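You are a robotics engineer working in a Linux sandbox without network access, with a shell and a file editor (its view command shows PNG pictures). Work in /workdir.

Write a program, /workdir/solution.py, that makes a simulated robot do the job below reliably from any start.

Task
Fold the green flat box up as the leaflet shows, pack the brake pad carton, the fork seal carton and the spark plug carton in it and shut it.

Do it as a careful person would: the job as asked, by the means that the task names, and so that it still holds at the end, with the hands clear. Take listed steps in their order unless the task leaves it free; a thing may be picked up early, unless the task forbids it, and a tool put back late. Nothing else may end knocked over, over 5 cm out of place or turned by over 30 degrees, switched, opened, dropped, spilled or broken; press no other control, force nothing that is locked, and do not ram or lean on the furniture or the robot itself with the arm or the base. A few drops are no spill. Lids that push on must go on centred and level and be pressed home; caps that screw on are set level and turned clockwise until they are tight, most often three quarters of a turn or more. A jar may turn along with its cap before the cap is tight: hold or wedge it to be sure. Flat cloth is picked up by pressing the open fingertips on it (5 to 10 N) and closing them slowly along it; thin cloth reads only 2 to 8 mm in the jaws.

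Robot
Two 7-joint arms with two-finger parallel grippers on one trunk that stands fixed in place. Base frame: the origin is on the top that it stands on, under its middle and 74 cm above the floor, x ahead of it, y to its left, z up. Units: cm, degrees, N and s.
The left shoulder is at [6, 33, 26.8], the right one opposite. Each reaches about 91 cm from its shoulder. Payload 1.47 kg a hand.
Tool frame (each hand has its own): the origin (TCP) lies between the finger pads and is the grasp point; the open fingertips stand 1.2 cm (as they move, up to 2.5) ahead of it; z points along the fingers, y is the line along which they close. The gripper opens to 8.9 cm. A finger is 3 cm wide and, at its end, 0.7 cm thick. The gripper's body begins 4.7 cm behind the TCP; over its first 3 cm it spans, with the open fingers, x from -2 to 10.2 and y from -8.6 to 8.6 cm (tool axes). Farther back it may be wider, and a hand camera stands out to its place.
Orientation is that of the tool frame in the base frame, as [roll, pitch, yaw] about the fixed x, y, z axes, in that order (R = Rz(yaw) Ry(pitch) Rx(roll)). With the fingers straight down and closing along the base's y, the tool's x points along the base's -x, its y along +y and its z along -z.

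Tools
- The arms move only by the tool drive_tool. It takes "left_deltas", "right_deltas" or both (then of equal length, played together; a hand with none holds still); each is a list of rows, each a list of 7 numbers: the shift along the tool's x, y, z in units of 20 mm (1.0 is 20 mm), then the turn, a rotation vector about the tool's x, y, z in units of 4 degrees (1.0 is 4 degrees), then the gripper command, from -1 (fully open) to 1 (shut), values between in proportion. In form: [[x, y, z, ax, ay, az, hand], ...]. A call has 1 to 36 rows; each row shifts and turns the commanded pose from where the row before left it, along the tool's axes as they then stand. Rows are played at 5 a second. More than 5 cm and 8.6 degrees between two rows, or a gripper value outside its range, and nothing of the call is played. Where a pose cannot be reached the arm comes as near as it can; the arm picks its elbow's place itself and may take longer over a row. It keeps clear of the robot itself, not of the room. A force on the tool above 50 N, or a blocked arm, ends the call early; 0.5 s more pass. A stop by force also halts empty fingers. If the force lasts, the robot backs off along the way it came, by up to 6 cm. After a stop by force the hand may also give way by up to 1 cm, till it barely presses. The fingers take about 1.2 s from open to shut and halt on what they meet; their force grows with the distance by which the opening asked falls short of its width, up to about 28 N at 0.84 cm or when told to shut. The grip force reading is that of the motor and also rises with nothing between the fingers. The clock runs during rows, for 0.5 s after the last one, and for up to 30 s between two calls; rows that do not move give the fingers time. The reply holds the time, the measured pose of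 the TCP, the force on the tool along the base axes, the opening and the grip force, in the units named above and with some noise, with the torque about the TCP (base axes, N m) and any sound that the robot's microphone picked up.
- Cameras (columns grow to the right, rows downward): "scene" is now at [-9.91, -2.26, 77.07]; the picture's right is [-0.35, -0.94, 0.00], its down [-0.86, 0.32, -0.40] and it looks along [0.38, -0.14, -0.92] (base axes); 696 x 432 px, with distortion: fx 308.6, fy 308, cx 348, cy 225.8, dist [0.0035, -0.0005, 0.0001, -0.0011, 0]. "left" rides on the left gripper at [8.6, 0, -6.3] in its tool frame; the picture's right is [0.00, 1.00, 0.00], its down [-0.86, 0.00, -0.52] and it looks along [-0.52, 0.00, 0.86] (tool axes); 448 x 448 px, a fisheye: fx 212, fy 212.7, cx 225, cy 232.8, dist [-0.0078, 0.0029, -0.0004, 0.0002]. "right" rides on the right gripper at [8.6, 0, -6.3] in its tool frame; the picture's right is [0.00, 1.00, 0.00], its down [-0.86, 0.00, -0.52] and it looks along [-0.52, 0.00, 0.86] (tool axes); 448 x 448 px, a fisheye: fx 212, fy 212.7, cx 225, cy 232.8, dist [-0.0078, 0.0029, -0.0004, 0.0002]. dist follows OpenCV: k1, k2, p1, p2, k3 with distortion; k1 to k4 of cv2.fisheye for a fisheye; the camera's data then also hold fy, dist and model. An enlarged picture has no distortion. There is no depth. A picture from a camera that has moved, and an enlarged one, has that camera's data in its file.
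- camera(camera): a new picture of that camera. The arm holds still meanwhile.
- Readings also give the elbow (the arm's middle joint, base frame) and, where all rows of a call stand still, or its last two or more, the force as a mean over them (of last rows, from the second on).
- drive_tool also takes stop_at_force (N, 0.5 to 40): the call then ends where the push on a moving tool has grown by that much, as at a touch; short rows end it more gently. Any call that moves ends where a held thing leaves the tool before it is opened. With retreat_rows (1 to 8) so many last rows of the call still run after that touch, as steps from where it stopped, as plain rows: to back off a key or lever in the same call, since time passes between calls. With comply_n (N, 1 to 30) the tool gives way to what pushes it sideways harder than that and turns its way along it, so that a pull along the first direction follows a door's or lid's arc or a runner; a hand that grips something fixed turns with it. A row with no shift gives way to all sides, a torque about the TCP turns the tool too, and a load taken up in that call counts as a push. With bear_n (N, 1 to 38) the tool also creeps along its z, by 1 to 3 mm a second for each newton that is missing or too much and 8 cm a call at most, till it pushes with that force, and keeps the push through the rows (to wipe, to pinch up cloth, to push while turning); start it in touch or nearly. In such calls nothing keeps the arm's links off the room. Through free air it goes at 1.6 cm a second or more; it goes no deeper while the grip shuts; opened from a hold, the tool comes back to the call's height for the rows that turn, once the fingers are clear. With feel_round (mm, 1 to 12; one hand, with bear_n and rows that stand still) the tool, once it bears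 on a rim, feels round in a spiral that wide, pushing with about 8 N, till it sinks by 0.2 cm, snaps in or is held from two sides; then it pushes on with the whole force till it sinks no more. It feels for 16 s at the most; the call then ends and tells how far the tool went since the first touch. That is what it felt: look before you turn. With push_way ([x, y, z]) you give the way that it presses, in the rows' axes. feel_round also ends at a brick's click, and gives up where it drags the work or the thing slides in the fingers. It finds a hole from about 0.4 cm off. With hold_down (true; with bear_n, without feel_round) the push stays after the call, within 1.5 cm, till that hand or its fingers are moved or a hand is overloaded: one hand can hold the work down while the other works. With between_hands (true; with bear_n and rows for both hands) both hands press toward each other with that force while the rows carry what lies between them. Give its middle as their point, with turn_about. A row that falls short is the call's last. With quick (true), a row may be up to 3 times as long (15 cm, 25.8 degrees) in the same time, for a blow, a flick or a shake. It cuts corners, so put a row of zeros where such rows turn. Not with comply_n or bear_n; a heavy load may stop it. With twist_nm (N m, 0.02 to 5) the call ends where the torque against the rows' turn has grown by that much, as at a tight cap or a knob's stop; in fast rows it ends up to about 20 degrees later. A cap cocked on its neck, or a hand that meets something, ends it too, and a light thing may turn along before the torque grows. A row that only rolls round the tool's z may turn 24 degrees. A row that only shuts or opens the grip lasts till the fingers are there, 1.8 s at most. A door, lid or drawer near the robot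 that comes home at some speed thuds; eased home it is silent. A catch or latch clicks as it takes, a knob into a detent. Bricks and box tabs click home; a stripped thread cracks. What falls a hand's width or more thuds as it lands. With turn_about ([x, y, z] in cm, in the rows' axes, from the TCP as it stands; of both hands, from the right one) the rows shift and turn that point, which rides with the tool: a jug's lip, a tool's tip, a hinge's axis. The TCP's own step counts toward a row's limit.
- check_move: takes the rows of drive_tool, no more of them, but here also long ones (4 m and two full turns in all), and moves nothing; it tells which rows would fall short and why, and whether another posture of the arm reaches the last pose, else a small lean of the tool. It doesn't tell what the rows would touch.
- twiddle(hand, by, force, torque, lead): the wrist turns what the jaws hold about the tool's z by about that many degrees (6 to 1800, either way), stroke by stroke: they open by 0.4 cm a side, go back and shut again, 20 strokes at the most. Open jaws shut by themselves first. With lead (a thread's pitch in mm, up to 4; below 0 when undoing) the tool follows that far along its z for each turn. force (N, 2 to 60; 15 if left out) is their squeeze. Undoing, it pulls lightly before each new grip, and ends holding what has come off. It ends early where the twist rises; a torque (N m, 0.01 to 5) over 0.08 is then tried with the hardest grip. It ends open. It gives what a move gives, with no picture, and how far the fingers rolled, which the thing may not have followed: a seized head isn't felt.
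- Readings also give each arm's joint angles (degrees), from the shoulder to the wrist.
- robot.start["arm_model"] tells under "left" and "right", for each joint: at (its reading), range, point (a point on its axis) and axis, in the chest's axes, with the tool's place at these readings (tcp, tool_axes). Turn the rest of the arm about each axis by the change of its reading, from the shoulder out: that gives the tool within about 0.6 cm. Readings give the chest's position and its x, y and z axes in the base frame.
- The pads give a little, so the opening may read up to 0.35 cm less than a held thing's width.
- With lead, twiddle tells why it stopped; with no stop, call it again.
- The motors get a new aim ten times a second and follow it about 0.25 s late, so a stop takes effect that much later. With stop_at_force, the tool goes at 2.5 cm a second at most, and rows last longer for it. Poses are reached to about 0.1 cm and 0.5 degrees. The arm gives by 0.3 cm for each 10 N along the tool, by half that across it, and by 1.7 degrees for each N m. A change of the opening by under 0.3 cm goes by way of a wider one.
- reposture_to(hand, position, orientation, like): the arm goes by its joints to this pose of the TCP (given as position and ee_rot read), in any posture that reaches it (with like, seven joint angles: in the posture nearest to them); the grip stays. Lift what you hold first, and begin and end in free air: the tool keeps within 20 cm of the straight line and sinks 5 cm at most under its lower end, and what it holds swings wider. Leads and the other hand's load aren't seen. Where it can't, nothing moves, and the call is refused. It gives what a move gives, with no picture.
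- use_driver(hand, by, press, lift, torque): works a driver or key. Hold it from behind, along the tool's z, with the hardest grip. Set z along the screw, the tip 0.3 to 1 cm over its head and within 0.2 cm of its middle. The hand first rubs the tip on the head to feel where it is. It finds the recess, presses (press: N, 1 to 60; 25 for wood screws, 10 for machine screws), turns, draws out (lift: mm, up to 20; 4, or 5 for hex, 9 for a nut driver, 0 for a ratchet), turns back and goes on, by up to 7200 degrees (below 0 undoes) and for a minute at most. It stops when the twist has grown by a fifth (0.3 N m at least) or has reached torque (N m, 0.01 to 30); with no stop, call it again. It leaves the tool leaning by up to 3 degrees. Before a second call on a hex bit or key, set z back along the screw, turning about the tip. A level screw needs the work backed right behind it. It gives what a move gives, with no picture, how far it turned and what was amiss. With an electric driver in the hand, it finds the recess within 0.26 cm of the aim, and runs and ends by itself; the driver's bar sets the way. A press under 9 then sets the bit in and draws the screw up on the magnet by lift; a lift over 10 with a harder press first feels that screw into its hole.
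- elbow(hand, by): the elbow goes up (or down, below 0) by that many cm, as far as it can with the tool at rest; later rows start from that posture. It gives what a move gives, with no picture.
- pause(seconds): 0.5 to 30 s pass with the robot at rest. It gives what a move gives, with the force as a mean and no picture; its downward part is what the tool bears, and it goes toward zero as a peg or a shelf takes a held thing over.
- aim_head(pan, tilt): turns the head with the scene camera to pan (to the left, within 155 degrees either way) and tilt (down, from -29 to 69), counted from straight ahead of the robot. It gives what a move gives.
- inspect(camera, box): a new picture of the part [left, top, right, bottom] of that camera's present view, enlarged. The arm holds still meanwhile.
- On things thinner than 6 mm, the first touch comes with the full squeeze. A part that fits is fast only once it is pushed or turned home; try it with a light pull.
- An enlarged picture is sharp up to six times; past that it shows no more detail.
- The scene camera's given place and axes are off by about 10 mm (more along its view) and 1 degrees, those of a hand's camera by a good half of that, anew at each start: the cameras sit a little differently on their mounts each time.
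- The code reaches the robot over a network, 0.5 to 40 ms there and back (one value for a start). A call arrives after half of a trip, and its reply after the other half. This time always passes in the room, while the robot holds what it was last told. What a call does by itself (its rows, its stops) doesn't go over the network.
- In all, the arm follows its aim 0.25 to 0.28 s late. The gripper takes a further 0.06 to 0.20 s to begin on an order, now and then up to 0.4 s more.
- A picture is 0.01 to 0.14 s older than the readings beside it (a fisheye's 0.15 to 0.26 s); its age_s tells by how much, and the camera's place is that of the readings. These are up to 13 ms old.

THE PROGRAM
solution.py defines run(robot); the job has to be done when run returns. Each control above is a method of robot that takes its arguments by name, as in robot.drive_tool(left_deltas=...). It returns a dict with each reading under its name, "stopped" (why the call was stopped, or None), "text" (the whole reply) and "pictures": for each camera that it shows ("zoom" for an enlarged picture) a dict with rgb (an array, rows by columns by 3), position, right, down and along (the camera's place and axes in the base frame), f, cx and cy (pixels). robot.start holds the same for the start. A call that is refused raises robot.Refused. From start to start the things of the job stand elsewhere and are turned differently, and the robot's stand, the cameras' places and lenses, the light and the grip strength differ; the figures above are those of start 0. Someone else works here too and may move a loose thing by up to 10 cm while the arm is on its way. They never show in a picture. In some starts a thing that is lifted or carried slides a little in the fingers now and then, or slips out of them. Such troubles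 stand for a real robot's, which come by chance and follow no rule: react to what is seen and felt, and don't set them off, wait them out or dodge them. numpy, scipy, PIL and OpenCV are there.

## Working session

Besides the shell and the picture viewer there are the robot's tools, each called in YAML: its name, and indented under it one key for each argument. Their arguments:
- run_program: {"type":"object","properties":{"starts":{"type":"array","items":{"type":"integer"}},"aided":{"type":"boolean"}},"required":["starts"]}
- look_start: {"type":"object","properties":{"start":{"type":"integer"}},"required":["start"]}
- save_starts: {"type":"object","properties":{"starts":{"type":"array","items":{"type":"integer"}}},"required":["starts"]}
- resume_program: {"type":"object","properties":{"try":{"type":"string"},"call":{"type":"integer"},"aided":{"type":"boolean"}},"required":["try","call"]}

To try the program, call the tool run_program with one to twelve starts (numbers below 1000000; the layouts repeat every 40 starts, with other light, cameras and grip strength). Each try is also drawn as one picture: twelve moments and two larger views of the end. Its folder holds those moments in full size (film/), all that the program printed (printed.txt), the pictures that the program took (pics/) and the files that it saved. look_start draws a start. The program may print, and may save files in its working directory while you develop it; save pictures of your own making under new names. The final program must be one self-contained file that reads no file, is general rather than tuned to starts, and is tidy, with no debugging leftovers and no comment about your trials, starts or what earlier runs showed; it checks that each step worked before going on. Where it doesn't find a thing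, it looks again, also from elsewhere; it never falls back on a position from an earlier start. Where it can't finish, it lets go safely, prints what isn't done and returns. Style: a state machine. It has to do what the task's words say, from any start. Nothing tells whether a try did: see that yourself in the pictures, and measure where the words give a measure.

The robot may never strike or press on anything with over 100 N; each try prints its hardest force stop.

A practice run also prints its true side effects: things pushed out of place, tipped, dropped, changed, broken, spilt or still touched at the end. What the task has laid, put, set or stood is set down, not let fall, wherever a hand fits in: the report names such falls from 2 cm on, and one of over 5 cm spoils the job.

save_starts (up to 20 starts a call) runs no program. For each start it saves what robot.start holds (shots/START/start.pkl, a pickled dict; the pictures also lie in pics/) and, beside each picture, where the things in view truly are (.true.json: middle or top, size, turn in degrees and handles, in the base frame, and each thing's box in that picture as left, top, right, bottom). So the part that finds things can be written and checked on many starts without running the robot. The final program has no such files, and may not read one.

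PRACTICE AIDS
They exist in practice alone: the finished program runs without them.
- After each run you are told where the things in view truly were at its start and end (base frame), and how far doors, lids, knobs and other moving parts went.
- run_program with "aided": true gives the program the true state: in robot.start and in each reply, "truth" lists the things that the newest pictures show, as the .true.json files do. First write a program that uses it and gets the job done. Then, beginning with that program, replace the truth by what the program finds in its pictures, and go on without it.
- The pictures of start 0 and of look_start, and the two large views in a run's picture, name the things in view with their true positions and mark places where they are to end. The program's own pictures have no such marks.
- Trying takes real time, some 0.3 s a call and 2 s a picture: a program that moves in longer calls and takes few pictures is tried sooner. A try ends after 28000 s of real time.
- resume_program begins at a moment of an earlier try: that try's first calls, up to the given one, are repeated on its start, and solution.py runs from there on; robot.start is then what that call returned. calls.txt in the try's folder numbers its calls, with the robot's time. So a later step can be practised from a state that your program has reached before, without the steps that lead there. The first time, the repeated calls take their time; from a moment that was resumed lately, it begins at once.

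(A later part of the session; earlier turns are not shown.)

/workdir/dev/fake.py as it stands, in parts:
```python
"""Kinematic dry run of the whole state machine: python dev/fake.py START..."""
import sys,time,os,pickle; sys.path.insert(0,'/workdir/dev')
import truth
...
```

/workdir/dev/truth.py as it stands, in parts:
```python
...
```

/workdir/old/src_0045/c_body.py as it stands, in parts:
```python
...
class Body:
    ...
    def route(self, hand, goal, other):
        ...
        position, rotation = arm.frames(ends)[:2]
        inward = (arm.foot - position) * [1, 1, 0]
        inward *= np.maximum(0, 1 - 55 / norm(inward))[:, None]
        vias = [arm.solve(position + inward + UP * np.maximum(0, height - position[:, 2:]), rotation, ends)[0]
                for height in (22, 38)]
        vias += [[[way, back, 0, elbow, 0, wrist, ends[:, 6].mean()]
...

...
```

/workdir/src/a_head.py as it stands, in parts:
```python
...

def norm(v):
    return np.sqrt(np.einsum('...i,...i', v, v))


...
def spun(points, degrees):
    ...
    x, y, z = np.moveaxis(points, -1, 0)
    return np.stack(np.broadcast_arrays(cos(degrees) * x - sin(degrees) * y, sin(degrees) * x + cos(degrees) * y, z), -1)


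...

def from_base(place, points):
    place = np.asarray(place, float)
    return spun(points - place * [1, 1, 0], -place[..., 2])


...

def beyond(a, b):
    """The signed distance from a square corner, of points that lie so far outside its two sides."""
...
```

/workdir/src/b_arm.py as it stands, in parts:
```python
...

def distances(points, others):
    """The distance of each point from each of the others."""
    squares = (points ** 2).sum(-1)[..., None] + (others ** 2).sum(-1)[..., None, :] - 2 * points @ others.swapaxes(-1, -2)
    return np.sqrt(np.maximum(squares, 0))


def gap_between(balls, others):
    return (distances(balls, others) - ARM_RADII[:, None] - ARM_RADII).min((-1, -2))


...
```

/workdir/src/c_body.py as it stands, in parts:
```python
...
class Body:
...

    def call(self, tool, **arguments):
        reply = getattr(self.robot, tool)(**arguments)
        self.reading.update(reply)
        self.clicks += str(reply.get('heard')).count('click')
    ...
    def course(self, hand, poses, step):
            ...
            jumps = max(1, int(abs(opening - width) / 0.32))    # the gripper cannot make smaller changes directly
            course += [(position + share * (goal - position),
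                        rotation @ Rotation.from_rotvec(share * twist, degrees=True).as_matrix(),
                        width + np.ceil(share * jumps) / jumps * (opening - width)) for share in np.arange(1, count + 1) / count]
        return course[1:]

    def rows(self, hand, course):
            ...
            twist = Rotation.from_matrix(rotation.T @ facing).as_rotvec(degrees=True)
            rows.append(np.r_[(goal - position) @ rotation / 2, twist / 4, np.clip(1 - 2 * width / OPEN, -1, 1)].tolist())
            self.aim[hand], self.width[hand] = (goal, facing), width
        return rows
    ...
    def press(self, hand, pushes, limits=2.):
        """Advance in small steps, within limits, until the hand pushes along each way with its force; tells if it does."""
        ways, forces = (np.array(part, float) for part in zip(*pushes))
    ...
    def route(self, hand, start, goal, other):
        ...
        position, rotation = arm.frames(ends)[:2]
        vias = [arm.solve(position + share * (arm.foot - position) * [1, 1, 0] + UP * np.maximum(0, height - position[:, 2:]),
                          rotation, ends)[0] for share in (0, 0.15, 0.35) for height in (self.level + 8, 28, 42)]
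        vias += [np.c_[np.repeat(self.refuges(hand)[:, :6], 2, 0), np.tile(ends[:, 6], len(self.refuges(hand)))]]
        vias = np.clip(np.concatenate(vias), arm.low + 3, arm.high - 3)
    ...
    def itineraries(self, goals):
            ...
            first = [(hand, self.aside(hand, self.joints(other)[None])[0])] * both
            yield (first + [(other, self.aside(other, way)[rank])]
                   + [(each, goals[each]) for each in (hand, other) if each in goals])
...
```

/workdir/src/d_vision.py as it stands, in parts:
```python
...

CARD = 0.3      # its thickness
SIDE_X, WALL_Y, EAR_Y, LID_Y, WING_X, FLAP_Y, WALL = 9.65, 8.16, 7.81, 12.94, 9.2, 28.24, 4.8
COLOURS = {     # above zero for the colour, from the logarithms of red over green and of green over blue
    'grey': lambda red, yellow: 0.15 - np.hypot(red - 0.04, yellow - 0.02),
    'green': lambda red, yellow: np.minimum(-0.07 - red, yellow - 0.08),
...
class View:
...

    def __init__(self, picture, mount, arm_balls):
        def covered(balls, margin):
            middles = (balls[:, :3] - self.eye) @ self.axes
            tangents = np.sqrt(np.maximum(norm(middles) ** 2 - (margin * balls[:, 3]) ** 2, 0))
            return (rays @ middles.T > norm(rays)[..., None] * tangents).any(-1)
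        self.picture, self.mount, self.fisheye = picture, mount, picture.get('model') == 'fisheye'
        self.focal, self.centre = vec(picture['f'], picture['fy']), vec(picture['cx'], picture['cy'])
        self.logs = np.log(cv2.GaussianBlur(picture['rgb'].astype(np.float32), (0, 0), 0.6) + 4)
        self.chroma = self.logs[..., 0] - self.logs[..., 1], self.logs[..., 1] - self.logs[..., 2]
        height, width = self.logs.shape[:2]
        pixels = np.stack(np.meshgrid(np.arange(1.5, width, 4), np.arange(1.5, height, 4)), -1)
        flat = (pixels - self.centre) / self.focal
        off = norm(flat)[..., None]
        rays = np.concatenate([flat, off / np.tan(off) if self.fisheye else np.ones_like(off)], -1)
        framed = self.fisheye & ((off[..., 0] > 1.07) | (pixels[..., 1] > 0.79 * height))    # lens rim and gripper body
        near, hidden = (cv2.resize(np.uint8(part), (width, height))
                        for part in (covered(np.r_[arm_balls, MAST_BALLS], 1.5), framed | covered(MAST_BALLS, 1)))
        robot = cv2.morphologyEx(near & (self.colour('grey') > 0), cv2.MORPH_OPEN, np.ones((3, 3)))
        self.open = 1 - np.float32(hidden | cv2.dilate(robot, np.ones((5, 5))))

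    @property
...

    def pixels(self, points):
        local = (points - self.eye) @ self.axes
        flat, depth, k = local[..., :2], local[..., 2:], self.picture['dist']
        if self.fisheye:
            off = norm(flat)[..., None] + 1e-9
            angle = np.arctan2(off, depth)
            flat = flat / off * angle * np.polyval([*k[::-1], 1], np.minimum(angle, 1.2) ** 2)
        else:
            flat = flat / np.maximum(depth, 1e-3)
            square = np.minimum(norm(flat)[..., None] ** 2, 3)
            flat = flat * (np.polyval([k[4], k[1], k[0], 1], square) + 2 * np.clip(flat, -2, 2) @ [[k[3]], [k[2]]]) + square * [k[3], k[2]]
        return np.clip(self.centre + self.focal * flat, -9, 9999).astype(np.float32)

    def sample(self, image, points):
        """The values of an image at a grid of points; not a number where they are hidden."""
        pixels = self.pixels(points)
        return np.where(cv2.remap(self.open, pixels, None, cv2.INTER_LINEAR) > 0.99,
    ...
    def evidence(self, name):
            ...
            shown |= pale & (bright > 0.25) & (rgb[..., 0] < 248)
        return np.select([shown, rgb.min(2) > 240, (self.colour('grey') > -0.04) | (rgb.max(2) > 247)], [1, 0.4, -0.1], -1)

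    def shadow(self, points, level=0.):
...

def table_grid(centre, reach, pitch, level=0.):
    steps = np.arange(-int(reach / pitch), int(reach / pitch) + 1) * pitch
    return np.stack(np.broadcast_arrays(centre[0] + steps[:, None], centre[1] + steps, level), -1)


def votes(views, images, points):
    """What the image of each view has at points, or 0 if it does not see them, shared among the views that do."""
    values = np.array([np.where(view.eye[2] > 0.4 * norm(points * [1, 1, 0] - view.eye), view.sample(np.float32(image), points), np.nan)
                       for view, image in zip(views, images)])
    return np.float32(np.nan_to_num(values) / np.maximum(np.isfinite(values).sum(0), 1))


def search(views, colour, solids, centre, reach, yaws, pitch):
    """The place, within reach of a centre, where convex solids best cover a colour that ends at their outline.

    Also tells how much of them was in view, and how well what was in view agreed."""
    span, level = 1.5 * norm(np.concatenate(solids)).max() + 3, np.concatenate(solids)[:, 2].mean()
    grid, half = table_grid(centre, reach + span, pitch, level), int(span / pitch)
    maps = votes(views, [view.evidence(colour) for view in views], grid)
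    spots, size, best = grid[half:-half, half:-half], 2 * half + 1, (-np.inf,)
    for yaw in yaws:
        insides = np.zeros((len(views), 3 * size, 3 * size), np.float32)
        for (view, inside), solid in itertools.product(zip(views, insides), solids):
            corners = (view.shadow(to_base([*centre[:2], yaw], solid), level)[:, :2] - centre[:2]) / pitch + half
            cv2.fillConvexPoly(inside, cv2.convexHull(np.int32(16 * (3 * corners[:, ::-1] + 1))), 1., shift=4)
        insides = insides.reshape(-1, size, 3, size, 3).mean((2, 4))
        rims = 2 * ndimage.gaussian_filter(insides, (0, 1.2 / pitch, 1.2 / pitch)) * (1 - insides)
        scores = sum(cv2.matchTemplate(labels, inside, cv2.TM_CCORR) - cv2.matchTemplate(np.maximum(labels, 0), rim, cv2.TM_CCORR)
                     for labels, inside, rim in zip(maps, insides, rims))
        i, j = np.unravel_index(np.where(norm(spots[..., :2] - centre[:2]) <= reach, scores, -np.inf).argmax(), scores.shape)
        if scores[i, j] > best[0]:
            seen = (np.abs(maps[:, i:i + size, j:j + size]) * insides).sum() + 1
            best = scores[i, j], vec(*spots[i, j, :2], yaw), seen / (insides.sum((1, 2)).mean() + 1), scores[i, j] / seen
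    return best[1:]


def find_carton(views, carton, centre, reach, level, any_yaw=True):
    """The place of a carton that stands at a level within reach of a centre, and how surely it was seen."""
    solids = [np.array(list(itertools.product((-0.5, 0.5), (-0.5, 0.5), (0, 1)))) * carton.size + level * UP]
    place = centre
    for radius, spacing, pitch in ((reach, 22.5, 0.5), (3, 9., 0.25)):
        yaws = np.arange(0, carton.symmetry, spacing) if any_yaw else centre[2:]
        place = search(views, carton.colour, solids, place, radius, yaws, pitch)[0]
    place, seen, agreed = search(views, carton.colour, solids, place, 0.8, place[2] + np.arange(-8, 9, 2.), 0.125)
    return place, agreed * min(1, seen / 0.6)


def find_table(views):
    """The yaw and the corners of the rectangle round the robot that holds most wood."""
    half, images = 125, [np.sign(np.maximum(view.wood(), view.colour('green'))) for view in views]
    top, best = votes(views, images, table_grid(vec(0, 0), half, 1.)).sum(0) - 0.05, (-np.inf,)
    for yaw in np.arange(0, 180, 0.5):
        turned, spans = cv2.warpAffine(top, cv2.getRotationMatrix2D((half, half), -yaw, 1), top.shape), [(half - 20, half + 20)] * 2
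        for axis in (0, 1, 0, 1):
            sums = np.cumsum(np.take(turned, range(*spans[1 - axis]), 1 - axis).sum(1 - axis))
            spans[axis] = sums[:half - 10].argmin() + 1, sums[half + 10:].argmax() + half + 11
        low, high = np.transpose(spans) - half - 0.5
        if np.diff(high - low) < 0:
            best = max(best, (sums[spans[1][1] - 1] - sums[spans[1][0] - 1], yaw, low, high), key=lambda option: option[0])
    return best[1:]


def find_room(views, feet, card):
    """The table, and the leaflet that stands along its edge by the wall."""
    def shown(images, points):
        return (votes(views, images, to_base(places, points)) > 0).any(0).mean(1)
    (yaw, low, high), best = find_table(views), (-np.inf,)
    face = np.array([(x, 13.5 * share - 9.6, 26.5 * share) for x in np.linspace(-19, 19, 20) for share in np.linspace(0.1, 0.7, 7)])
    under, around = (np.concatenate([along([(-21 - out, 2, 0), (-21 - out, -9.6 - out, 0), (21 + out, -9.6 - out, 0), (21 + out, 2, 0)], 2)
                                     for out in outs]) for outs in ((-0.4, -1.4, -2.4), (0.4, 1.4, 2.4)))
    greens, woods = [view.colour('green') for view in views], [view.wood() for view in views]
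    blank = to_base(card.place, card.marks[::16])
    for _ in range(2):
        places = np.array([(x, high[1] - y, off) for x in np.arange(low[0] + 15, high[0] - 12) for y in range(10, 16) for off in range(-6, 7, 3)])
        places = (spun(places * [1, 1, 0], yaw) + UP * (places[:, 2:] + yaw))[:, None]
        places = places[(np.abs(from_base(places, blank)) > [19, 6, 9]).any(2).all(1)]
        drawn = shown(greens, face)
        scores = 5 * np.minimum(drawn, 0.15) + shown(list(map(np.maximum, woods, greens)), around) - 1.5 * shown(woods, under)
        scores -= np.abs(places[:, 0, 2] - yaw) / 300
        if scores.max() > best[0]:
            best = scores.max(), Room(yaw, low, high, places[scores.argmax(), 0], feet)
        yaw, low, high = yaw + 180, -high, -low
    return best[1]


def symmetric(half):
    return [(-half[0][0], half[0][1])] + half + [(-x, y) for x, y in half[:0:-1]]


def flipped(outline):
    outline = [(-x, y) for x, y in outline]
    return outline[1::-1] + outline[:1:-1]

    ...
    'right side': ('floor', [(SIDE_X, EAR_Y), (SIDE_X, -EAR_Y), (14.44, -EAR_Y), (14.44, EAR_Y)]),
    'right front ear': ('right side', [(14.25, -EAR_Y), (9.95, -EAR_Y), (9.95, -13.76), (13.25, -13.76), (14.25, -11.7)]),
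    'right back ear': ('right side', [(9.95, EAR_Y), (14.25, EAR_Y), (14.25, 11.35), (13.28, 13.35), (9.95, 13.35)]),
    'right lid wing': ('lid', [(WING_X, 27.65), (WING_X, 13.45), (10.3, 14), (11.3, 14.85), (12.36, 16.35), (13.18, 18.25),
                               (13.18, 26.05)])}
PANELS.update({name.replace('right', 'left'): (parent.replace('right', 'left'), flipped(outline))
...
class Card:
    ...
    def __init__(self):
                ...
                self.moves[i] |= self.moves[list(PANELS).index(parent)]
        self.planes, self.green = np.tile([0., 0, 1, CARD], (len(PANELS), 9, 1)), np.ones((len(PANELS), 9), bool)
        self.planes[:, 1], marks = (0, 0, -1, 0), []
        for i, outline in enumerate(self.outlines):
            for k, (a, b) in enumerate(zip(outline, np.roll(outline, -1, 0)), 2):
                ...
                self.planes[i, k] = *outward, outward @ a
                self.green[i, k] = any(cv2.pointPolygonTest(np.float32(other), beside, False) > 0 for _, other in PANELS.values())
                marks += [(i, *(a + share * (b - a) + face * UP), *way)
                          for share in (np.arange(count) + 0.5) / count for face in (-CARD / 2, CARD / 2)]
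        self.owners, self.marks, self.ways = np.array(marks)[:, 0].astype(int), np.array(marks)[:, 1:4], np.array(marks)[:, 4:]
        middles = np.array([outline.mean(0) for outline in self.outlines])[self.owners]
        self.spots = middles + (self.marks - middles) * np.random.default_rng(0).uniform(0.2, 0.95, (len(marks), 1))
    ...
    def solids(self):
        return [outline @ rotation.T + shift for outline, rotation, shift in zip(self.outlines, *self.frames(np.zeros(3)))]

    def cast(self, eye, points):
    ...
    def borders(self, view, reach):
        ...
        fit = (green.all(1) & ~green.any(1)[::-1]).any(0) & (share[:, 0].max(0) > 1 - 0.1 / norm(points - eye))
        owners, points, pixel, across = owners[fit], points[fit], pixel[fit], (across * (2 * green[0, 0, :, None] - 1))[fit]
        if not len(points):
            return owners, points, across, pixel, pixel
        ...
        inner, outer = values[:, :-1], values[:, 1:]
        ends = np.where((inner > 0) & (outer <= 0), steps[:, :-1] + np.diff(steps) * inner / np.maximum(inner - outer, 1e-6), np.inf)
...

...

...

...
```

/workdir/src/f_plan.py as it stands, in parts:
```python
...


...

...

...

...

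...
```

```bash
cd /workdir && grep -nE "WT=|top |left (True|False)|dragged|click" runs/068_start54/log.txt | cut -c1-170 | tail -32; grep -n "" runs/068_start63/log.txt | sed -n 190,218p | cut -c1-150
```

```text
112: roll t609 r tip[0.1 -7 3.2] F[1 -2 7] H[1 5 16] w2.5 | d[-0.1 0.1] IW=52 LS=89 RFE=92 RS=89 WT=87
115: roll t614 r tip[0.1 -6.7 1.9] F[1 2 2] H[1 5 18] w3.9 | d[-0.1 0 ] FW=88 IW=49 LFE=90 RFE=90 WT=91
116: left False 0 t617 r tip[-0 -8.2 12.4] F[-1 0 0] H[2 4 18] w8.8 | d[-0.1 0 ] FW=51 IW=30 LFE=86 LS=87 RFE=84 RS=86 WT=53
121: roll t628 r tip[0.1 -7 5.7] F[-1 -2 1] H[1 6 18] w3.8 | d[0.1 -0.1] FW=90 LFE=91 RFE=93 WT=52
123: roll t630 r tip[0.2 -6.6 4.5] F[1 -4 1] H[2 5 19] w3.8 | d[0.1 -0.1] IW=32 WT=57
124: roll t631 r tip[0.2 -6.7 4.1] F[1 -5 1] H[2 5 19] w3.2 | d[0.1 -0.1] IW=39 LFE=93 RFE=95 WT=67
125: roll t632 r tip[0.1 -6.8 3.7] F[1 -5 3] H[1 5 18] w3.0 | d[0.1 -0.1] IW=44 RS=88 WT=75
127: roll t635 r tip[0.2 -7 3.1] F[-2 -1 4] H[1 8 19] w2.6 | d[0 0] IW=47 LFE=92 LS=89 RFE=92 WT=90
128: roll t635 r tip[0.3 -6.9 2.4] F[-0 -0 4] H[1 6 19] w2.6 | d[0 0] IW=50 LFE=90 RFE=90 RS=90 WT=96
130: pinched t640 r tip[0.3 -7.4 1.3] F[0 6 10] H[-1 4 18] w2.1 | d[0.1 -0.1] IW=74 WT=88
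131: pinched t642 r tip[0.3 -7.4 1.3] F[-0 5 10] H[-2 3 18] w2.0 | d[-0 -0.1] IW=76 WT=87
132: left False 0 t645 r tip[0.2 -9.4 14 ] F[1 -0 0] H[-1 2 16] w7.0 | d[0 -0.2] FW=52 IW=42 LFE=86 LS=87 RFE=84 RS=86 WT=55
137: roll t655 r tip[-0.2 -6.9 5.7] F[-1 -3 -0] H[0 4 19] w3.8 | d[0.1 -0 ] WT=53
141: roll t660 r tip[0 -6.6 3.8] F[0 -3 -1] H[-1 2 18] w3.4 | d[0 0] IW=48 WT=64
142: roll t661 r tip[-0 -6.7 3.5] F[1 -5 -0] H[-1 2 19] w3.0 | d[0 0] IW=54 LFE=94 WT=71
144: roll t664 r tip[-0 -6.9 3 ] F[0 -1 3] H[-1 2 18] w2.6 | d[0.1 0.2] IW=58 LFE=90 RFE=91 RS=88 WT=81
145: roll t665 r tip[-0 -6.9 2.2] F[-1 -2 4] H[-1 4 20] w2.6 | d[0.1 0.2] IW=60 LS=89 WT=88
146: roll t666 r tip[-0.1 -6.9 1.2] F[-1 -1 4] H[-2 2 19] w2.7 | d[0.1 0.2] IW=64 WT=91
147: pinched t669 r tip[-0.1 -7.4 1.1] F[-1 7 8] H[-1 2 18] w1.8 | d[0 0] IW=88 RFE=90 WT=80
148: pinched t671 r tip[-0.1 -7.4 1.1] F[-0 5 8] H[-2 1 18] w1.7 | d[0 0] IW=92 WT=77
149: left False 0 t674 r tip[0.2 -9.2 13.4] F[-0 -0 0] H[-2 2 18] w6.7 | d[0 0] FW=52 IW=52 LFE=86 LS=87 RFE=84 RS=86 WT=55
154: roll t685 r tip[0.1 -7 5.9] F[-0 -3 2] H[-1 3 19] w3.7 | d[0.1 0 ] WT=53
157: roll t688 r tip[0.1 -6.8 4 ] F[-0 -2 2] H[-1 2 19] w3.4 | d[0.1 0 ] FW=88 WT=58
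158: roll t688 r tip[0.1 -6.9 3.6] F[0 -2 1] H[-1 2 18] w2.9 | d[0.1 0 ] FW=89 IW=62 LFE=92 RFE=92 WT=63
159: roll t689 r tip[0.1 -7.1 3.2] F[-1 -1 4] H[-1 3 19] w2.5 | d[0.1 0 ] IW=69 WT=72
161: roll t692 r tip[0.2 -7.2 2.5] F[-1 0 3] H[-0 4 19] w2.7 | d[0.1 0 ] IW=72 LFE=89 RFE=89 RS=88 WT=76
162: roll t692 r tip[0.3 -7.2 1.5] F[1 -1 3] H[-0 3 19] w2.6 | d[0.1 0 ] IW=74 WT=82
163: pinched t696 r tip[0.3 -8 1.2] F[3 2 0] H[-1 1 18] w0.9 | d[0 -0.1] IW=109 WT=71
164: dragged t698 r tip[0.3 -8 1.1] F[-1 9 14] H[-1 1 18] w0.9 | d[0 -0.1] IW=104 WT=76
165: left True 0 t701 r tip[0.2 -9.6 12.4] F[-1 1 0] H[-1 0 17] w6.0 | d[0 -0.1] IW=100 WT=79
169: TEXT heard: click, click
170: top True 2 t713 r tip[0.1 -8.1 5.1] F[-6 10 29] H[-0 3 20] | d[-0 -0.1] IW=97 LS=89 WT=82
190: carton blue r3 q0.91 [ 39.9 -17.9 -183.7] ('err', array([-0.2, 0 ]), 8.4, 0)
191: STOP in row 8 (right hand): changed by as much as was asked
192: carton blue r6 q0.88 [40.2 -18 -4 ] ('err', array([-0 , -0.1]), 1.3, 0)
193:t889 r1746 #594 == pack cartons [ 35.5 -15.6 -183.7] 
194: carton yellow r13 q0.94 [23.9 18 45 ] ('err', array([-0.1, 0 ]), 1.2, 0)
195: carton yellow r13 q0.91 [23.9 18 45 ] ('err', array([-0.1, 0 ]), 1.2, 0)
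196: STOP in row 3 (right hand): the held thing left the tool
197:pack: stopped in row 3 (right hand): the held thing left the tool; the commanded pose is now the measured one
198: fit#107 n6 q0.91 err[-0.3 -0.1] -0.7
199: carton yellow r14 q0.50 [25.5 16.3 47 ] ('err', array([0.1, -0.1]), 1.2, 0)
200: carton yellow r55 q0.01 [47.6 -44.1 22 ] ('err', array([22.2, -60.5]), 1.2, 0)
201: carton yellow r90 q0.39 [93 62.6 63 ] ('err', array([67.6, 46.2]), 1.2, 0)
202: carton red r14 q-0.03 [28.9 27.8 48 ] ('err', array([-1.1, 0.9]), 1.1, 0)
203: carton red r55 q0.00 [52.1 -64.9 168 ] ('err', array([22.1, -91.8]), 1.1, 0)
204: carton red r90 q0.36 [92 63.2 61 ] ('err', array([62 , 36.4]), 1.1, 0)
205: fit#113 n6 q0.89 err[-0.1 -0.2] -0.6
206: carton yellow r14 q0.42 [25.6 16.1 45 ] ('err', array([0.2, -0.3]), 1.2, 0)
207: carton yellow r55 q0.42 [25.6 16.1 45 ] ('err', array([0.2, -0.3]), 1.2, 0)
208: carton yellow r90 q0.42 [25.6 16.1 45 ] ('err', array([0.2, -0.3]), 1.2, 0)
209: carton red r14 q0.87 [30.2 26.8 92 ] ('err', array([0.2, -0.1]), 1.1, 0)
210: fit#119 n6 q0.94 err[-0.1 -0.3] -0.5
211: carton yellow r14 q0.49 [25.5 16.3 47 ] ('err', array([0.1, -0.1]), 1.2, 0)
212:t970 r1885 #651 == pack cartons [ 35.5 -15.7 -183.5] 
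213: carton yellow r13 q0.92 [25.3 16.4 45 ] ('err', array([-0.1, 0.1]), 1.2, 0)
214: carton yellow r13 q0.93 [25.3 16.4 45 ] ('err', array([-0.1, 0.1]), 1.2, 0)
215: fit#122 n1 q0.90 err[-0.1 -0.2] -0.7
216: carton yellow r3 q0.81 [ 32 -19.4 -183.7] ('err', array([-0 , -0.1]), 8.5, 0)
217: STOP in row 8 (right hand): changed by as much as was asked
218: carton yellow r6 q0.95 [32.1 -19.3 -4 ] ('err', array([-0., 0]), 1.5, 0)
```

View /workdir/runs/068_start73/film.png

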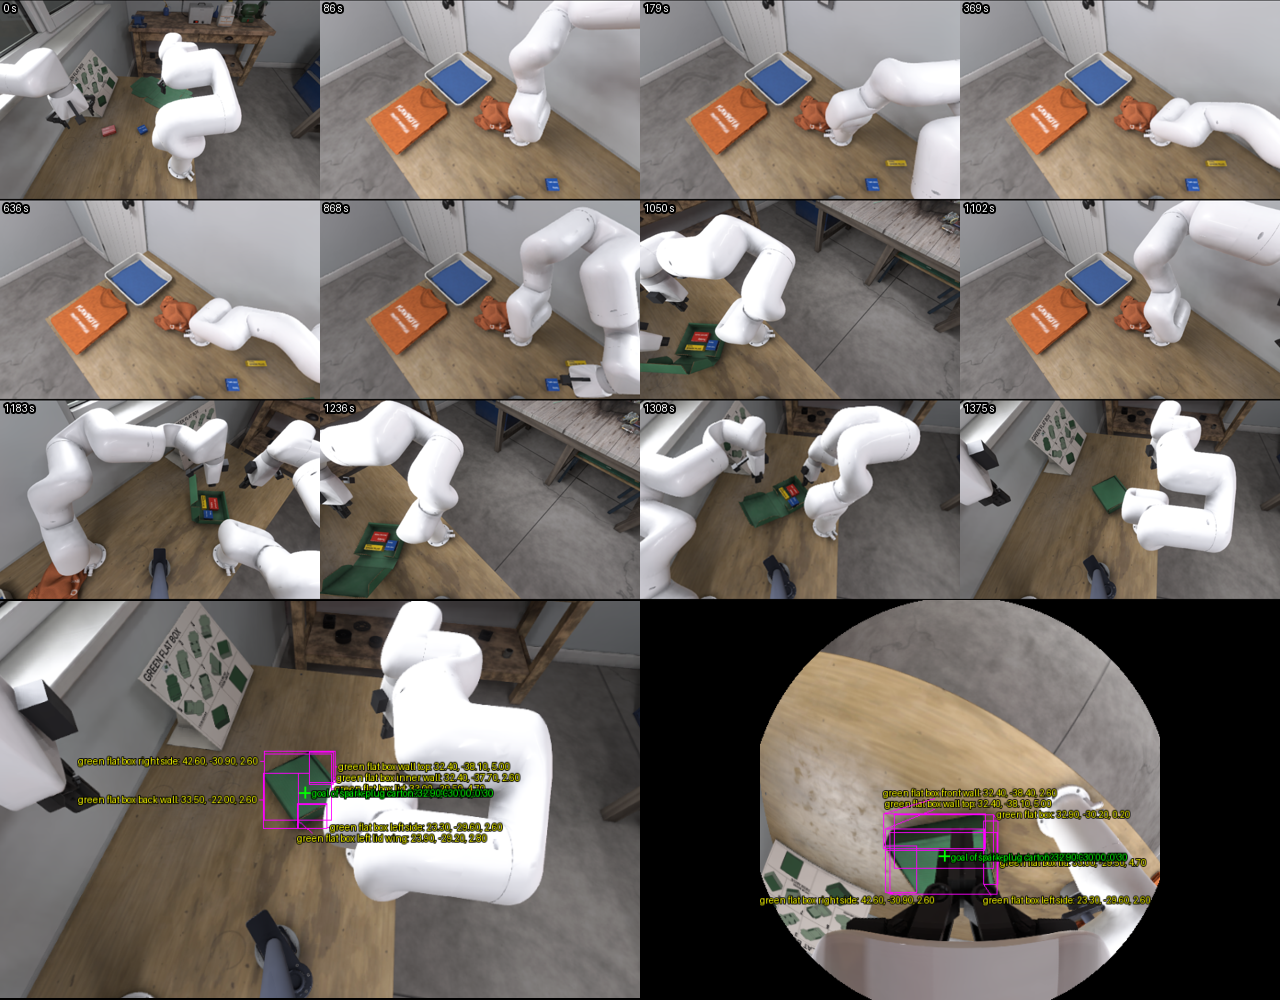

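```bash
cd /workdir && mkdir -p old/src_0810 && cp src/*.py old/src_0810/ && cat dev/ed.py && awk 'length>120{print FILENAME":"FNR": "length}' src/*.py | wc -l; awk 'length>120{print FILENAME":"FNR": "length}' src/*.py | tr '\n' ' '; python -m pyflakes --version; python -m pycodestyle --version; python --version; grep -n "optimize" src/*.py; sed -n 60,100p dev/fake.py | cut -c1-220
```

```text
def sub(p,pairs):
    p='/workdir/'+p; s=open(p).read()
    for a,b in pairs:
        assert s.count(a)==1,(p,a,s.count(a)); s=s.replace(a,b)
    open(p,'w').write(s)
def between(p,a,b,new):
    p='/workdir/'+p; s=open(p).read(); i=s.index(a); j=s.index(b,i) if b else len(s); open(p,'w').write(s[:i]+new+s[j:])
52
src/a_head.py:68: 121 src/b_arm.py:95: 123 src/c_body.py:47: 129 src/c_body.py:56: 122 src/c_body.py:95: 123 src/c_body.py:147: 126 src/d_vision.py:57: 139 src/d_vision.py:90: 123 src/d_vision.py:105: 136 src/d_vision.py:125: 130 src/d_vision.py:127: 125 src/d_vision.py:130: 121 src/d_vision.py:150: 132 src/d_vision.py:156: 123 src/d_vision.py:165: 132 src/d_vision.py:166: 139 src/d_vision.py:171: 146 src/d_vision.py:175: 126 src/d_vision.py:201: 122 src/d_vision.py:203: 123 src/d_vision.py:227: 130 src/d_vision.py:230: 127 src/d_vision.py:248: 123 src/d_vision.py:272: 124 src/d_vision.py:278: 133 src/d_vision.py:299: 143 src/d_vision.py:332: 127 src/d_vision.py:383: 122 src/e_steps.py:174: 126 src/e_steps.py:236: 125 src/e_steps.py:243: 126 src/e_steps.py:260: 142 src/e_steps.py:354: 129 src/e_steps.py:396: 128 src/e_steps.py:404: 121 src/e_steps.py:430: 124 src/e_steps.py:493: 128 src/f_plan.py:94: 122 src/f_plan.py:112: 126 src/f_plan.py:116: 126 src/f_plan.py:139: 122 src/g_job.py:270: 123 src/g_job.py:303: 122 src/g_job.py:368: 122 src/g_job.py:388: 121 src/g_job.py:398: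 129 src/g_job.py:416: 124 src/g_job.py:422: 127 src/g_job.py:427: 123 src/g_job.py:475: 136 src/g_job.py:496: 129 src/g_job.py:531: 124 Python 3.13.15
src/a_head.py:13:from scipy import ndimage, optimize, sparse
        try: super().transfer(c,k)
        finally: s.body.robot.grasp=None
        s.out+=f' {c.name[0]}:{k.hand[0]}'+('' if k.level else f'{c.place[:2]}')
    def hover(s,*a):
        r=super().hover(*a); s.out+='+' if r else '-'; return r
    def bear_on(s,*a): s.out+='.'; super().bear_on(*a)
    def spot(s,*a): return True
    def tip(s): return super().tip()*[1,1,0.5]
    def log(s,*t): pass
    def watch(s,t): pass
def find_carton(views,c,centre,*a,**k): return centre,1
def bite(self,job):
    job.approach([self.pose(job.stance.variant, self.length + 1.2, z, 0) for z in (0.7,)]); job.body.robot.t+=12; return False
Fold.bite=bite; Fold.resisted=lambda *a:True
if __name__=='__main__':
  for i in map(int,sys.argv[1:]):
    t=time.time(); r=Fake(i); j=Dry(r); j.i=i
    try: j.run()
    except AssertionError as e: print('LOOP')
    w={}
    for x in r.worst: w[x[:2]]=min(w.get(x[:2],x),x,key=lambda y:min(y[2],y[3],-y[4],y[5]))
    print(j.out,f'| done {len(j.done)} robot {r.t:.0f}s calls {r.n} cpu {time.time()-t:.0f}s',list(w.values()),flush=True)
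python3.13: No module named pyflakes
python3.13: No module named pycodestyle
```

```bash
cd /workdir && cat > /tmp/t1.py <<'E'
import sys; sys.path.insert(0,'/workdir/dev')
from ed import *
sub('src/a_head.py',[
("from scipy import ndimage, optimize, sparse","from scipy import ndimage, sparse"),
('''    return np.stack(np.broadcast_arrays(cos(degrees) * x - sin(degrees) * y, sin(degrees) * x + cos(degrees) * y, z), -1)
''','''    c, s = cos(degrees), sin(degrees)
    return np.stack(np.broadcast_arrays(c * x - s * y, s * x + c * y, z), -1)
'''),
('''def from_base(place, points):
''','''def from_base(place, points):
    """Points of the base frame, in the frame that stands at place."""
'''),
('''def norm(v):
''','''def norm(v):
    """Lengths along the last axis."""
'''),
('''def beyond(a, b):''','''def distances(points, others):
    """The distance of each point from each of the others."""
    squares = (points ** 2).sum(-1)[..., None] + (others ** 2).sum(-1)[..., None, :]
    return np.sqrt(np.maximum(squares - 2 * points @ others.swapaxes(-1, -2), 0))


def beyond(a, b):'''),
])
between('src/b_arm.py','def distances(','def gap_between','')
sub('src/b_arm.py',[
('''def gap_between(balls, others):
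''','''def gap_between(balls, others):
    """The room between the balls of two arms."""
'''),
])
sub('src/c_body.py',[
('''            course += [(position + share * (goal - position),
                        rotation @ Rotation.from_rotvec(share * twist, degrees=True).as_matrix(),
                        width + np.ceil(share * jumps) / jumps * (opening - width)) for share in np.arange(1, count + 1) / count]
''','''            for share in np.arange(1, count + 1) / count:
                course.append((position + share * (goal - position),
                               rotation @ Rotation.from_rotvec(share * twist, degrees=True).as_matrix(),
                               width + np.ceil(share * jumps) / jumps * (opening - width)))
'''),
('''            rows.append(np.r_[(goal - position) @ rotation / 2, twist / 4, np.clip(1 - 2 * width / OPEN, -1, 1)].tolist())
''','''            grip = np.clip(1 - 2 * width / OPEN, -1, 1)
            rows.append(np.r_[(goal - position) @ rotation / 2, twist / 4, grip].tolist())
'''),
('''"""Advance in small steps, within limits, until the hand pushes along each way with its force; tells if it does."""''',
 '''"""Creep, within limits, until the hand pushes along each way with its force; tells if it does."""'''),
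('''        vias = [arm.solve(position + share * (arm.foot - position) * [1, 1, 0] + UP * np.maximum(0, height - position[:, 2:]),
                          rotation, ends)[0] for share in (0, 0.15, 0.35) for height in (self.level + 8, 28, 42)]
''','''        inward = (arm.foot - position) * [1, 1, 0]
        vias = [arm.solve(position + share * inward + UP * np.maximum(0, height - position[:, 2:]), rotation, ends)[0]
                for share in (0, 0.15, 0.35) for height in (self.level + 8, 28, 42)]
'''),
("self.aside(other, way)[rank])]","self.aside(other, way)[:rank + 1][-1])]"),
('''    def call(self, tool, **arguments):
''','''    def call(self, tool, **arguments):
        """Use one of the robot's controls, and keep what it reads and hears."""
'''),
])
between('src/d_vision.py','    def pixels(self','    def sample(','''    def pixels(self, points):
        """Where points show in the picture."""
        local = (points - self.eye) @ self.axes
        flat, depth, k = local[..., :2], local[..., 2:], self.picture['dist']
        if self.fisheye:
            off = norm(flat)[..., None] + 1e-9
            angle = np.arctan2(off, depth)
            flat = flat / off * angle * np.polyval([*k[::-1], 1], np.minimum(angle, 1.2) ** 2)
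        else:
            flat = flat / np.maximum(depth, 1e-3)
            square, skew = np.minimum(norm(flat)[..., None] ** 2, 3), vec(k[3], k[2])
            stretch = np.polyval([k[4], k[1], k[0], 1], square) + 2 * np.clip(flat, -2, 2) @ skew[:, None]
            flat = flat * stretch + square * skew
        return np.clip(self.centre + self.focal * flat, -9, 9999).astype(np.float32)

''')
between('src/d_vision.py','def votes(','def find_carton(','''def votes(views, images, points):
    """What the image of each view has at points, or 0 if it does not see them, shared among the views that do."""
    values = np.array([view.sample(np.float32(image), points) for view, image in zip(views, images)])
    steep = np.array([view.eye[2] > 0.4 * norm(points * [1, 1, 0] - view.eye) for view in views])
    seen = steep & np.isfinite(values)
    return np.float32(np.where(seen, values, 0) / np.maximum(seen.sum(0), 1))


def silhouettes(views, solids, place, level, half, pitch):
    """How much of each cell of a grid round a place the solids hide from each view."""
    size = 2 * half + 1
    insides = np.zeros((len(views), 3 * size, 3 * size), np.float32)
    for (view, inside), solid in itertools.product(zip(views, insides), solids):
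        corners = (view.shadow(to_base(place, solid), level)[:, :2] - place[:2]) / pitch + half
        cv2.fillConvexPoly(inside, cv2.convexHull(np.int32(16 * (3 * corners[:, ::-1] + 1))), 1., shift=4)
    return insides.reshape(-1, size, 3, size, 3).mean((2, 4))


def search(views, colour, solids, centre, reach, yaws, pitch):
    """The place, within reach of a centre, where convex solids best cover a colour that ends at their outline.

    Also tells how much of them was in view, and how well what was in view agreed."""
    span, level = 1.5 * norm(np.concatenate(solids)).max() + 3, np.concatenate(solids)[:, 2].mean()
    grid, half = table_grid(centre, reach + span, pitch, level), int(span / pitch)
    maps = votes(views, [view.evidence(colour) for view in views], grid)
    spots, best = grid[half:-half, half:-half], (-np.inf,)
    within = norm(spots[..., :2] - centre[:2]) <= reach
    for yaw in yaws:
        insides = silhouettes(views, solids, vec(*centre[:2], yaw), level, half, pitch)
        rims = 2 * ndimage.gaussian_filter(insides, (0, 1.2 / pitch, 1.2 / pitch)) * (1 - insides)
        scores = sum(cv2.matchTemplate(labels, inside, cv2.TM_CCORR)
                     - cv2.matchTemplate(np.maximum(labels, 0), rim, cv2.TM_CCORR)
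                     for labels, inside, rim in zip(maps, insides, rims))
        i, j = np.unravel_index(np.where(within, scores, -np.inf).argmax(), scores.shape)
        if scores[i, j] > best[0]:
            seen = (np.abs(maps[:, i:i + 2 * half + 1, j:j + 2 * half + 1]) * insides).sum() + 1
            whole = insides.sum((1, 2)).mean() + 1
            best = scores[i, j], vec(*spots[i, j, :2], yaw), seen / whole, scores[i, j] / seen
    return best[1:]


''')
between('src/d_vision.py','def find_table(','def symmetric(','''def find_table(views):
    """The yaw and the corners of the rectangle round the robot that holds most wood."""
    half, images = 125, [np.sign(np.maximum(view.wood(), view.colour('green'))) for view in views]
    top, options = votes(views, images, table_grid(vec(0, 0), half, 1.)).sum(0) - 0.05, []
    for yaw in np.arange(0, 180, 0.5):
        turned = cv2.warpAffine(top, cv2.getRotationMatrix2D((half, half), -yaw, 1), top.shape)
        spans = [(half - 20, half + 20)] * 2
        for axis in (0, 1, 0, 1):
            sums = np.cumsum(np.take(turned, range(*spans[1 - axis]), 1 - axis).sum(1 - axis))
            spans[axis] = sums[:half - 10].argmin() + 1, sums[half + 10:].argmax() + half + 11
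        low, high = np.transpose(spans) - half - 0.5
        if np.diff(high - low) <= 0:    # X runs along the longer edge
            options.append((sums[spans[1][1] - 1] - sums[spans[1][0] - 1], yaw, low, high))
    return max(options, key=lambda option: option[0])[1:]


def find_room(views, feet, card):
    """The table, and the leaflet that stands along its edge by the wall."""
    def shown(images, points):
        return (votes(views, images, to_base(places, points)) > 0).any(0).mean(1)

    def round_foot(margins):
        return np.concatenate([along([(-x, 2, 0), (-x, -y, 0), (x, -y, 0), (x, 2, 0)], 2)
                               for x, y in np.add.outer(margins, (21, 9.6))])
    (yaw, low, high), best = find_table(views), (-np.inf,)
    face = np.array([(x, 13.5 * up - 9.6, 26.5 * up) for x in np.linspace(-19, 19, 20) for up in np.arange(1, 8) / 10])
    under, around = round_foot((-0.4, -1.4, -2.4)), round_foot((0.4, 1.4, 2.4))
    greens, woods = [view.colour('green') for view in views], [view.wood() for view in views]
    blank = to_base(card.place, card.marks[::16])
    for _ in range(2):      # either long edge may be the one by the wall
        places = np.array(list(itertools.product(np.arange(low[0] + 15, high[0] - 12), high[1] - np.arange(10, 16),
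                                                 range(-6, 7, 3))))
        places = (spun(places, yaw) + UP * yaw)[:, None]
        places = places[(np.abs(from_base(places, blank)) > [19, 6, 9]).any(2).all(1)]
        scores = 5 * np.minimum(shown(greens, face), 0.15) + shown(list(map(np.maximum, woods, greens)), around)
        scores -= 1.5 * shown(woods, under) + np.abs(places[:, 0, 2] - yaw) / 300
        if scores.max() > best[0]:
            best = scores.max(), Room(yaw, low, high, places[scores.argmax(), 0], feet)
        yaw, low, high = yaw + 180, -high, -low
    return best[1]


''')
sub('src/d_vision.py',[
('''CARD = 0.3      # its thickness
SIDE_X, WALL_Y, EAR_Y, LID_Y, WING_X, FLAP_Y, WALL = 9.65, 8.16, 7.81, 12.94, 9.2, 28.24, 4.8
''','''CARD = 0.3      # its thickness
WALL = 4.8      # the height of the box's walls
SIDE_X, WALL_Y, EAR_Y, LID_Y, WING_X, FLAP_Y = 9.65, 8.16, 7.81, 12.94, 9.2, 28.24     # the creases of the flat card
'''),
('''    def __init__(self, picture, mount, arm_balls):
        def covered(balls, margin):
            middles = (balls[:, :3] - self.eye) @ self.axes
            tangents = np.sqrt(np.maximum(norm(middles) ** 2 - (margin * balls[:, 3]) ** 2, 0))
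            return (rays @ middles.T > norm(rays)[..., None] * tangents).any(-1)
        self.picture''','''    def __init__(self, picture, mount, arm_balls):
        self.picture'''),
('''self.logs[..., 1] - self.logs[..., 2]
        height, width''','''self.logs[..., 1] - self.logs[..., 2]
        self.open = 1 - np.float32(self.hidden(arm_balls))

    def hidden(self, arm_balls):
        """The pixels that show the robot, its mast or nothing."""
        def covered(balls, margin):
            middles = (balls[:, :3] - self.eye) @ self.axes
            tangents = np.sqrt(np.maximum(norm(middles) ** 2 - (margin * balls[:, 3]) ** 2, 0))
            return (rays @ middles.T > norm(rays)[..., None] * tangents).any(-1)
        height, width'''),
('''        self.open = 1 - np.float32(hidden | cv2.dilate(robot, np.ones((5, 5))))
''','''        return hidden | cv2.dilate(robot, np.ones((5, 5)))
'''),
('''        return np.select([shown, rgb.min(2) > 240, (self.colour('grey') > -0.04) | (rgb.max(2) > 247)], [1, 0.4, -0.1], -1)
''','''        unclear = (self.colour('grey') > -0.04) | (rgb.max(2) > 247)
        return np.select([shown, rgb.min(2) > 240, unclear], [1, 0.4, -0.1], -1)
'''),
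('''def table_grid(centre, reach, pitch, level=0.):
''','''def table_grid(centre, reach, pitch, level=0.):
    """A square of points round a centre."""
'''),
('''def symmetric(half):
''','''def symmetric(half):
    """The outline of a panel in the middle of the card, from one half of it."""
'''),
('''def flipped(outline):
''','''def flipped(outline):
    """The outline of a panel's twin on the other side."""
'''),
('''    'right front ear': ('right side', [(14.25, -EAR_Y), (9.95, -EAR_Y), (9.95, -13.76), (13.25, -13.76), (14.25, -11.7)]),
''','''    'right front ear': ('right side', [(14.25, -EAR_Y), (9.95, -EAR_Y), (9.95, -13.76), (13.25, -13.76),
                                       (14.25, -11.7)]),
'''),
('''    'right lid wing': ('lid', [(WING_X, 27.65), (WING_X, 13.45), (10.3, 14), (11.3, 14.85), (12.36, 16.35), (13.18, 18.25),
                               (13.18, 26.05)])}''','''    'right lid wing': ('lid', [(WING_X, 27.65), (WING_X, 13.45), (10.3, 14), (11.3, 14.85), (12.36, 16.35),
                               (13.18, 18.25), (13.18, 26.05)])}'''),
('''        self.planes, self.green = np.tile([0., 0, 1, CARD], (len(PANELS), 9, 1)), np.ones((len(PANELS), 9), bool)
        self.planes[:, 1], marks = (0, 0, -1, 0), []
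''','''        self.planes = np.tile([0., 0, 1, CARD], (len(PANELS), 9, 1))    # that bound each slab: normal and offset
        self.green = np.ones((len(PANELS), 9), bool)
        self.planes[:, 1], marks = (0, 0, -1, 0), []
'''),
('''                self.green[i, k] = any(cv2.pointPolygonTest(np.float32(other), beside, False) > 0 for _, other in PANELS.values())
''','''                self.green[i, k] = any(cv2.pointPolygonTest(np.float32(other), beside, False) > 0
                                       for _, other in PANELS.values())
'''),
('''        self.owners, self.marks, self.ways = np.array(marks)[:, 0].astype(int), np.array(marks)[:, 1:4], np.array(marks)[:, 4:]
''','''        marks = np.array(marks)     # points along the slabs' edges: panel, place and direction
        self.owners, self.marks, self.ways = marks[:, 0].astype(int), marks[:, 1:4], marks[:, 4:]
'''),
('''        return [outline @ rotation.T + shift for outline, rotation, shift in zip(self.outlines, *self.frames(np.zeros(3)))]
''','''        """The corners of the folded panels, in the box frame."""
        return [outline @ rotation.T + shift
                for outline, rotation, shift in zip(self.outlines, *self.frames(np.zeros(3)))]
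'''),
('''        owners, points, pixel, across = owners[fit], points[fit], pixel[fit], (across * (2 * green[0, 0, :, None] - 1))[fit]
''','''        across = across * (2 * green[0, 0, :, None] - 1)
        owners, points, pixel, across = owners[fit], points[fit], pixel[fit], across[fit]
'''),
('''        ends = np.where((inner > 0) & (outer <= 0), steps[:, :-1] + np.diff(steps) * inner / np.maximum(inner - outer, 1e-6), np.inf)
''','''        ends = steps[:, :-1] + np.diff(steps) * inner / np.maximum(inner - outer, 1e-6)
        ends = np.where((inner > 0) & (outer <= 0), ends, np.inf)
'''),
('''        clear = scores[best] > np.max(np.array(scores)[np.abs(angles - angles[best])[:, :2].sum(1) > 25], initial=-np.inf) + 16
''','''        unlike = np.abs(angles - angles[best])[:, :2].sum(1) > 25
        clear = scores[best] > np.array(scores)[unlike].max(initial=-np.inf) + 16
'''),
('''                place = search(views, 'green', solids, centre, reach, centre[2] + np.arange(-swing, swing + 1, 5.), 1.)[0]
''','''                yaws = centre[2] + np.arange(-swing, swing + 1, 5.)
                place = search(views, 'green', solids, centre, reach, yaws, 1.)[0]
'''),
('''    def panorama(self):
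''','''    def panorama(self):
        """The whole table from the head, and what the hands see of it."""
'''),
('''    def fit_card(self, views, place, angles, rough):
''','''    def fit_card(self, views, place, angles, rough):
        """Fit the card from a first guess; tells how well it then agrees with the views."""
'''),
])
between('src/d_vision.py','    def fit(self, views, doubt','            found, change =','''    def misfits(self, view, mounts, reach):
        """For the borders in a view: how they shift with the place, the folds and the mounts, how far off they are,
        and how much of that may be noise."""
        rotations, shifts = self.frames(self.place)
        ends = np.einsum('pij,pkj->kpi', rotations, [outline[:2] for outline in self.outlines]) + shifts
        creases = (ends[1] - ends[0]) / norm(ends[1] - ends[0])[:, None]
        owners, points, across, pixel, miss = self.borders(view, reach)
        by_yaw = np.radians(np.cross(points - self.place * [1, 1, 0], across)[:, 2:])
        by_fold = np.radians(np.einsum('npi,pi->np', np.cross(points[:, None] - ends[0], across[:, None]), creases))
        by_mount = -np.c_[across @ view.axes, np.radians(np.cross(points - view.eye, across) @ view.axes)]
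        slopes = [across[:, :2], by_yaw, by_fold * self.moves[owners]]
        slopes += [by_mount * (mount is view.mount) for mount, _ in mounts]
        return np.concatenate(slopes, 1), miss, np.hypot(0.08, 0.8 * pixel)

    def fit(self, views, doubt, mounts, reaches):
        """Move the card, and the mounts that come with a doubt, until its borders lie on those of the views.

        Tells the share of the borders that do, or nothing if they leave the place in doubt."""
        def state():
            return np.concatenate([self.place, list(self.angles.values()), *(mount for mount, _ in mounts)])
        raised = self.moves @ (np.array(list(self.angles.values())) != 0)
        doubts = [doubt, [1e-3], np.where(raised, 6., 1.)[1:], *(np.full(6, spread) for _, spread in mounts)]
        prior, firmness = state(), np.diag(np.concatenate(doubts) ** -2.)
        prior[3 + len(PANELS):] = 0
        for reach in reaches:
            slopes, miss, noise = map(np.concatenate, zip(*(self.misfits(view, mounts, reach) for view in views)))
''')
sub('src/f_plan.py',[
('''SWIVELS = 0., 25., -25.     # of an elbow round its arm's line
''','''SWIVELS = 0., 25., -25.     # of an elbow round its arm's line
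BATCH = 600     # so many places are rated at a time, to spare memory


def batches(places):
    return np.array_split(places, len(places) // BATCH + 1)
'''),
('''        self.footings = [footing(body.room, outline, self.places) for outline, _ in STAGES]
''','''        self.footings = [np.concatenate([footing(body.room, outline, part) for part in batches(self.places)])
                         for outline, _ in STAGES]
'''),
('''        free = np.where(self.near(place, 1, 1), AMPLE, np.where(self.near(place, 25, 1), self.footings[0] + 0.5, NO_ROOM))
''','''        free = np.select([self.near(place, 1, 1), self.near(place, 25, 1)], [AMPLE, self.footings[0] + 0.5], NO_ROOM)
'''),
('''        room = np.minimum(room, [stance.room for stance in stances(self.body, step, self.places[fit], swivels)])
''','''        room = np.minimum(room, [stance.room for part in batches(self.places[fit])
                                 for stance in stances(self.body, step, part, swivels)])
'''),
('''        toll = 1 + 4 * np.maximum(3 - free, 0) ** 2 + 30 * np.minimum(free, 0) ** 2 + np.maximum(self.far.min(0) - 62, 0) ** 2
''','''        toll = 1 + 4 * np.maximum(3 - free, 0) ** 2 + 30 * np.minimum(free, 0) ** 2
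        toll += np.maximum(self.far.min(0) - 62, 0) ** 2
'''),
('''        a, b, length = (np.concatenate([np.broadcast_to(pair[i], pair[0].shape).ravel() for pair in pairs]) for i in range(3))
''','''        a, b, length = (np.concatenate([np.broadcast_to(pair[i], pair[0].shape).ravel() for pair in pairs])
                        for i in range(3))
'''),
('''    def near(self, place, distance, angle):
''','''    def slides(self, stage, turning, costs):
        """From the costs of being at places: those of having slid the card to each, and the places just before."""
        (a, b, length), count = self.links(stage, turning), len(self.places)
        seeds = np.flatnonzero(np.isfinite(costs))
        graph = sparse.csr_matrix((np.r_[length, costs[seeds] + self.move_cost],
                                   (np.r_[a, np.full(len(seeds), count)], np.r_[b, seeds])), (count + 1,) * 2)
        return (part[:count] for part in dijkstra(graph, indices=count, return_predecessors=True))

    def near(self, place, distance, angle):
'''),
('''                    a, b, length = self.links(stage, bool(state))
                    seeds = np.flatnonzero(np.isfinite(cost))
                    graph = sparse.csr_matrix((np.r_[length, cost[seeds] + self.move_cost],
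                                               (np.r_[a, np.full(len(seeds), count)], np.r_[b, seeds])), (count + 1,) * 2)
                    moved, before = (part[:count] for part in dijkstra(graph, indices=count, return_predecessors=True))
''','''                    moved, before = self.slides(stage, bool(state), cost)
'''),
('''        count = len(self.places)
        off =''','''        off ='''),
("before[way[0]] != count:","before[way[0]] < len(self.places):"),
('''            for i, k in zip(near, range(len(near))):
''','''            for k, i in enumerate(near):
'''),
('''    move_cost = 40.
''','''    move_cost = 40.     # of taking hold of the card to slide it
'''),
('''    """The roomiest stance for a step at each place of the box."""''','''    """The roomiest stance for a step at each of the box's places."""'''),
])
E
python /tmp/t1.py && sed -i 's/^for n in(.search.,/for n in(/' /tmp/m1.py && export OMP_NUM_THREADS=1 OPENBLAS_NUM_THREADS=1 && python /tmp/m1.py 068_start46;  awk 'length>120{print FILENAME":"FNR": "length}' src/[a-d]*.py src/f*.py
```

```text
find_table 0.4s peak 70 MB rss 193
find_room 3.1s peak 141 MB rss 266
Chart 147.2s peak 98 MB rss 266
<bound method Job.plan of <__main__.Job object at 0x7fdf1b848440>>
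Room(yaw=np.float64(314.5), low=array([-65.5, -27.5]), high=array([92.5, 52.5]), leaflet=array([ 76.21035972, -18.3434204 , 314.5       ]), feet=[array([ 5.99, 33.  ,  0.  ]), array([  5.99, -33.  ,   0.  ])])
<bound method Job.clear_way of <__main__.Job object at 0x7fdf1b848440>> 0.7137534500000129 49 266
```

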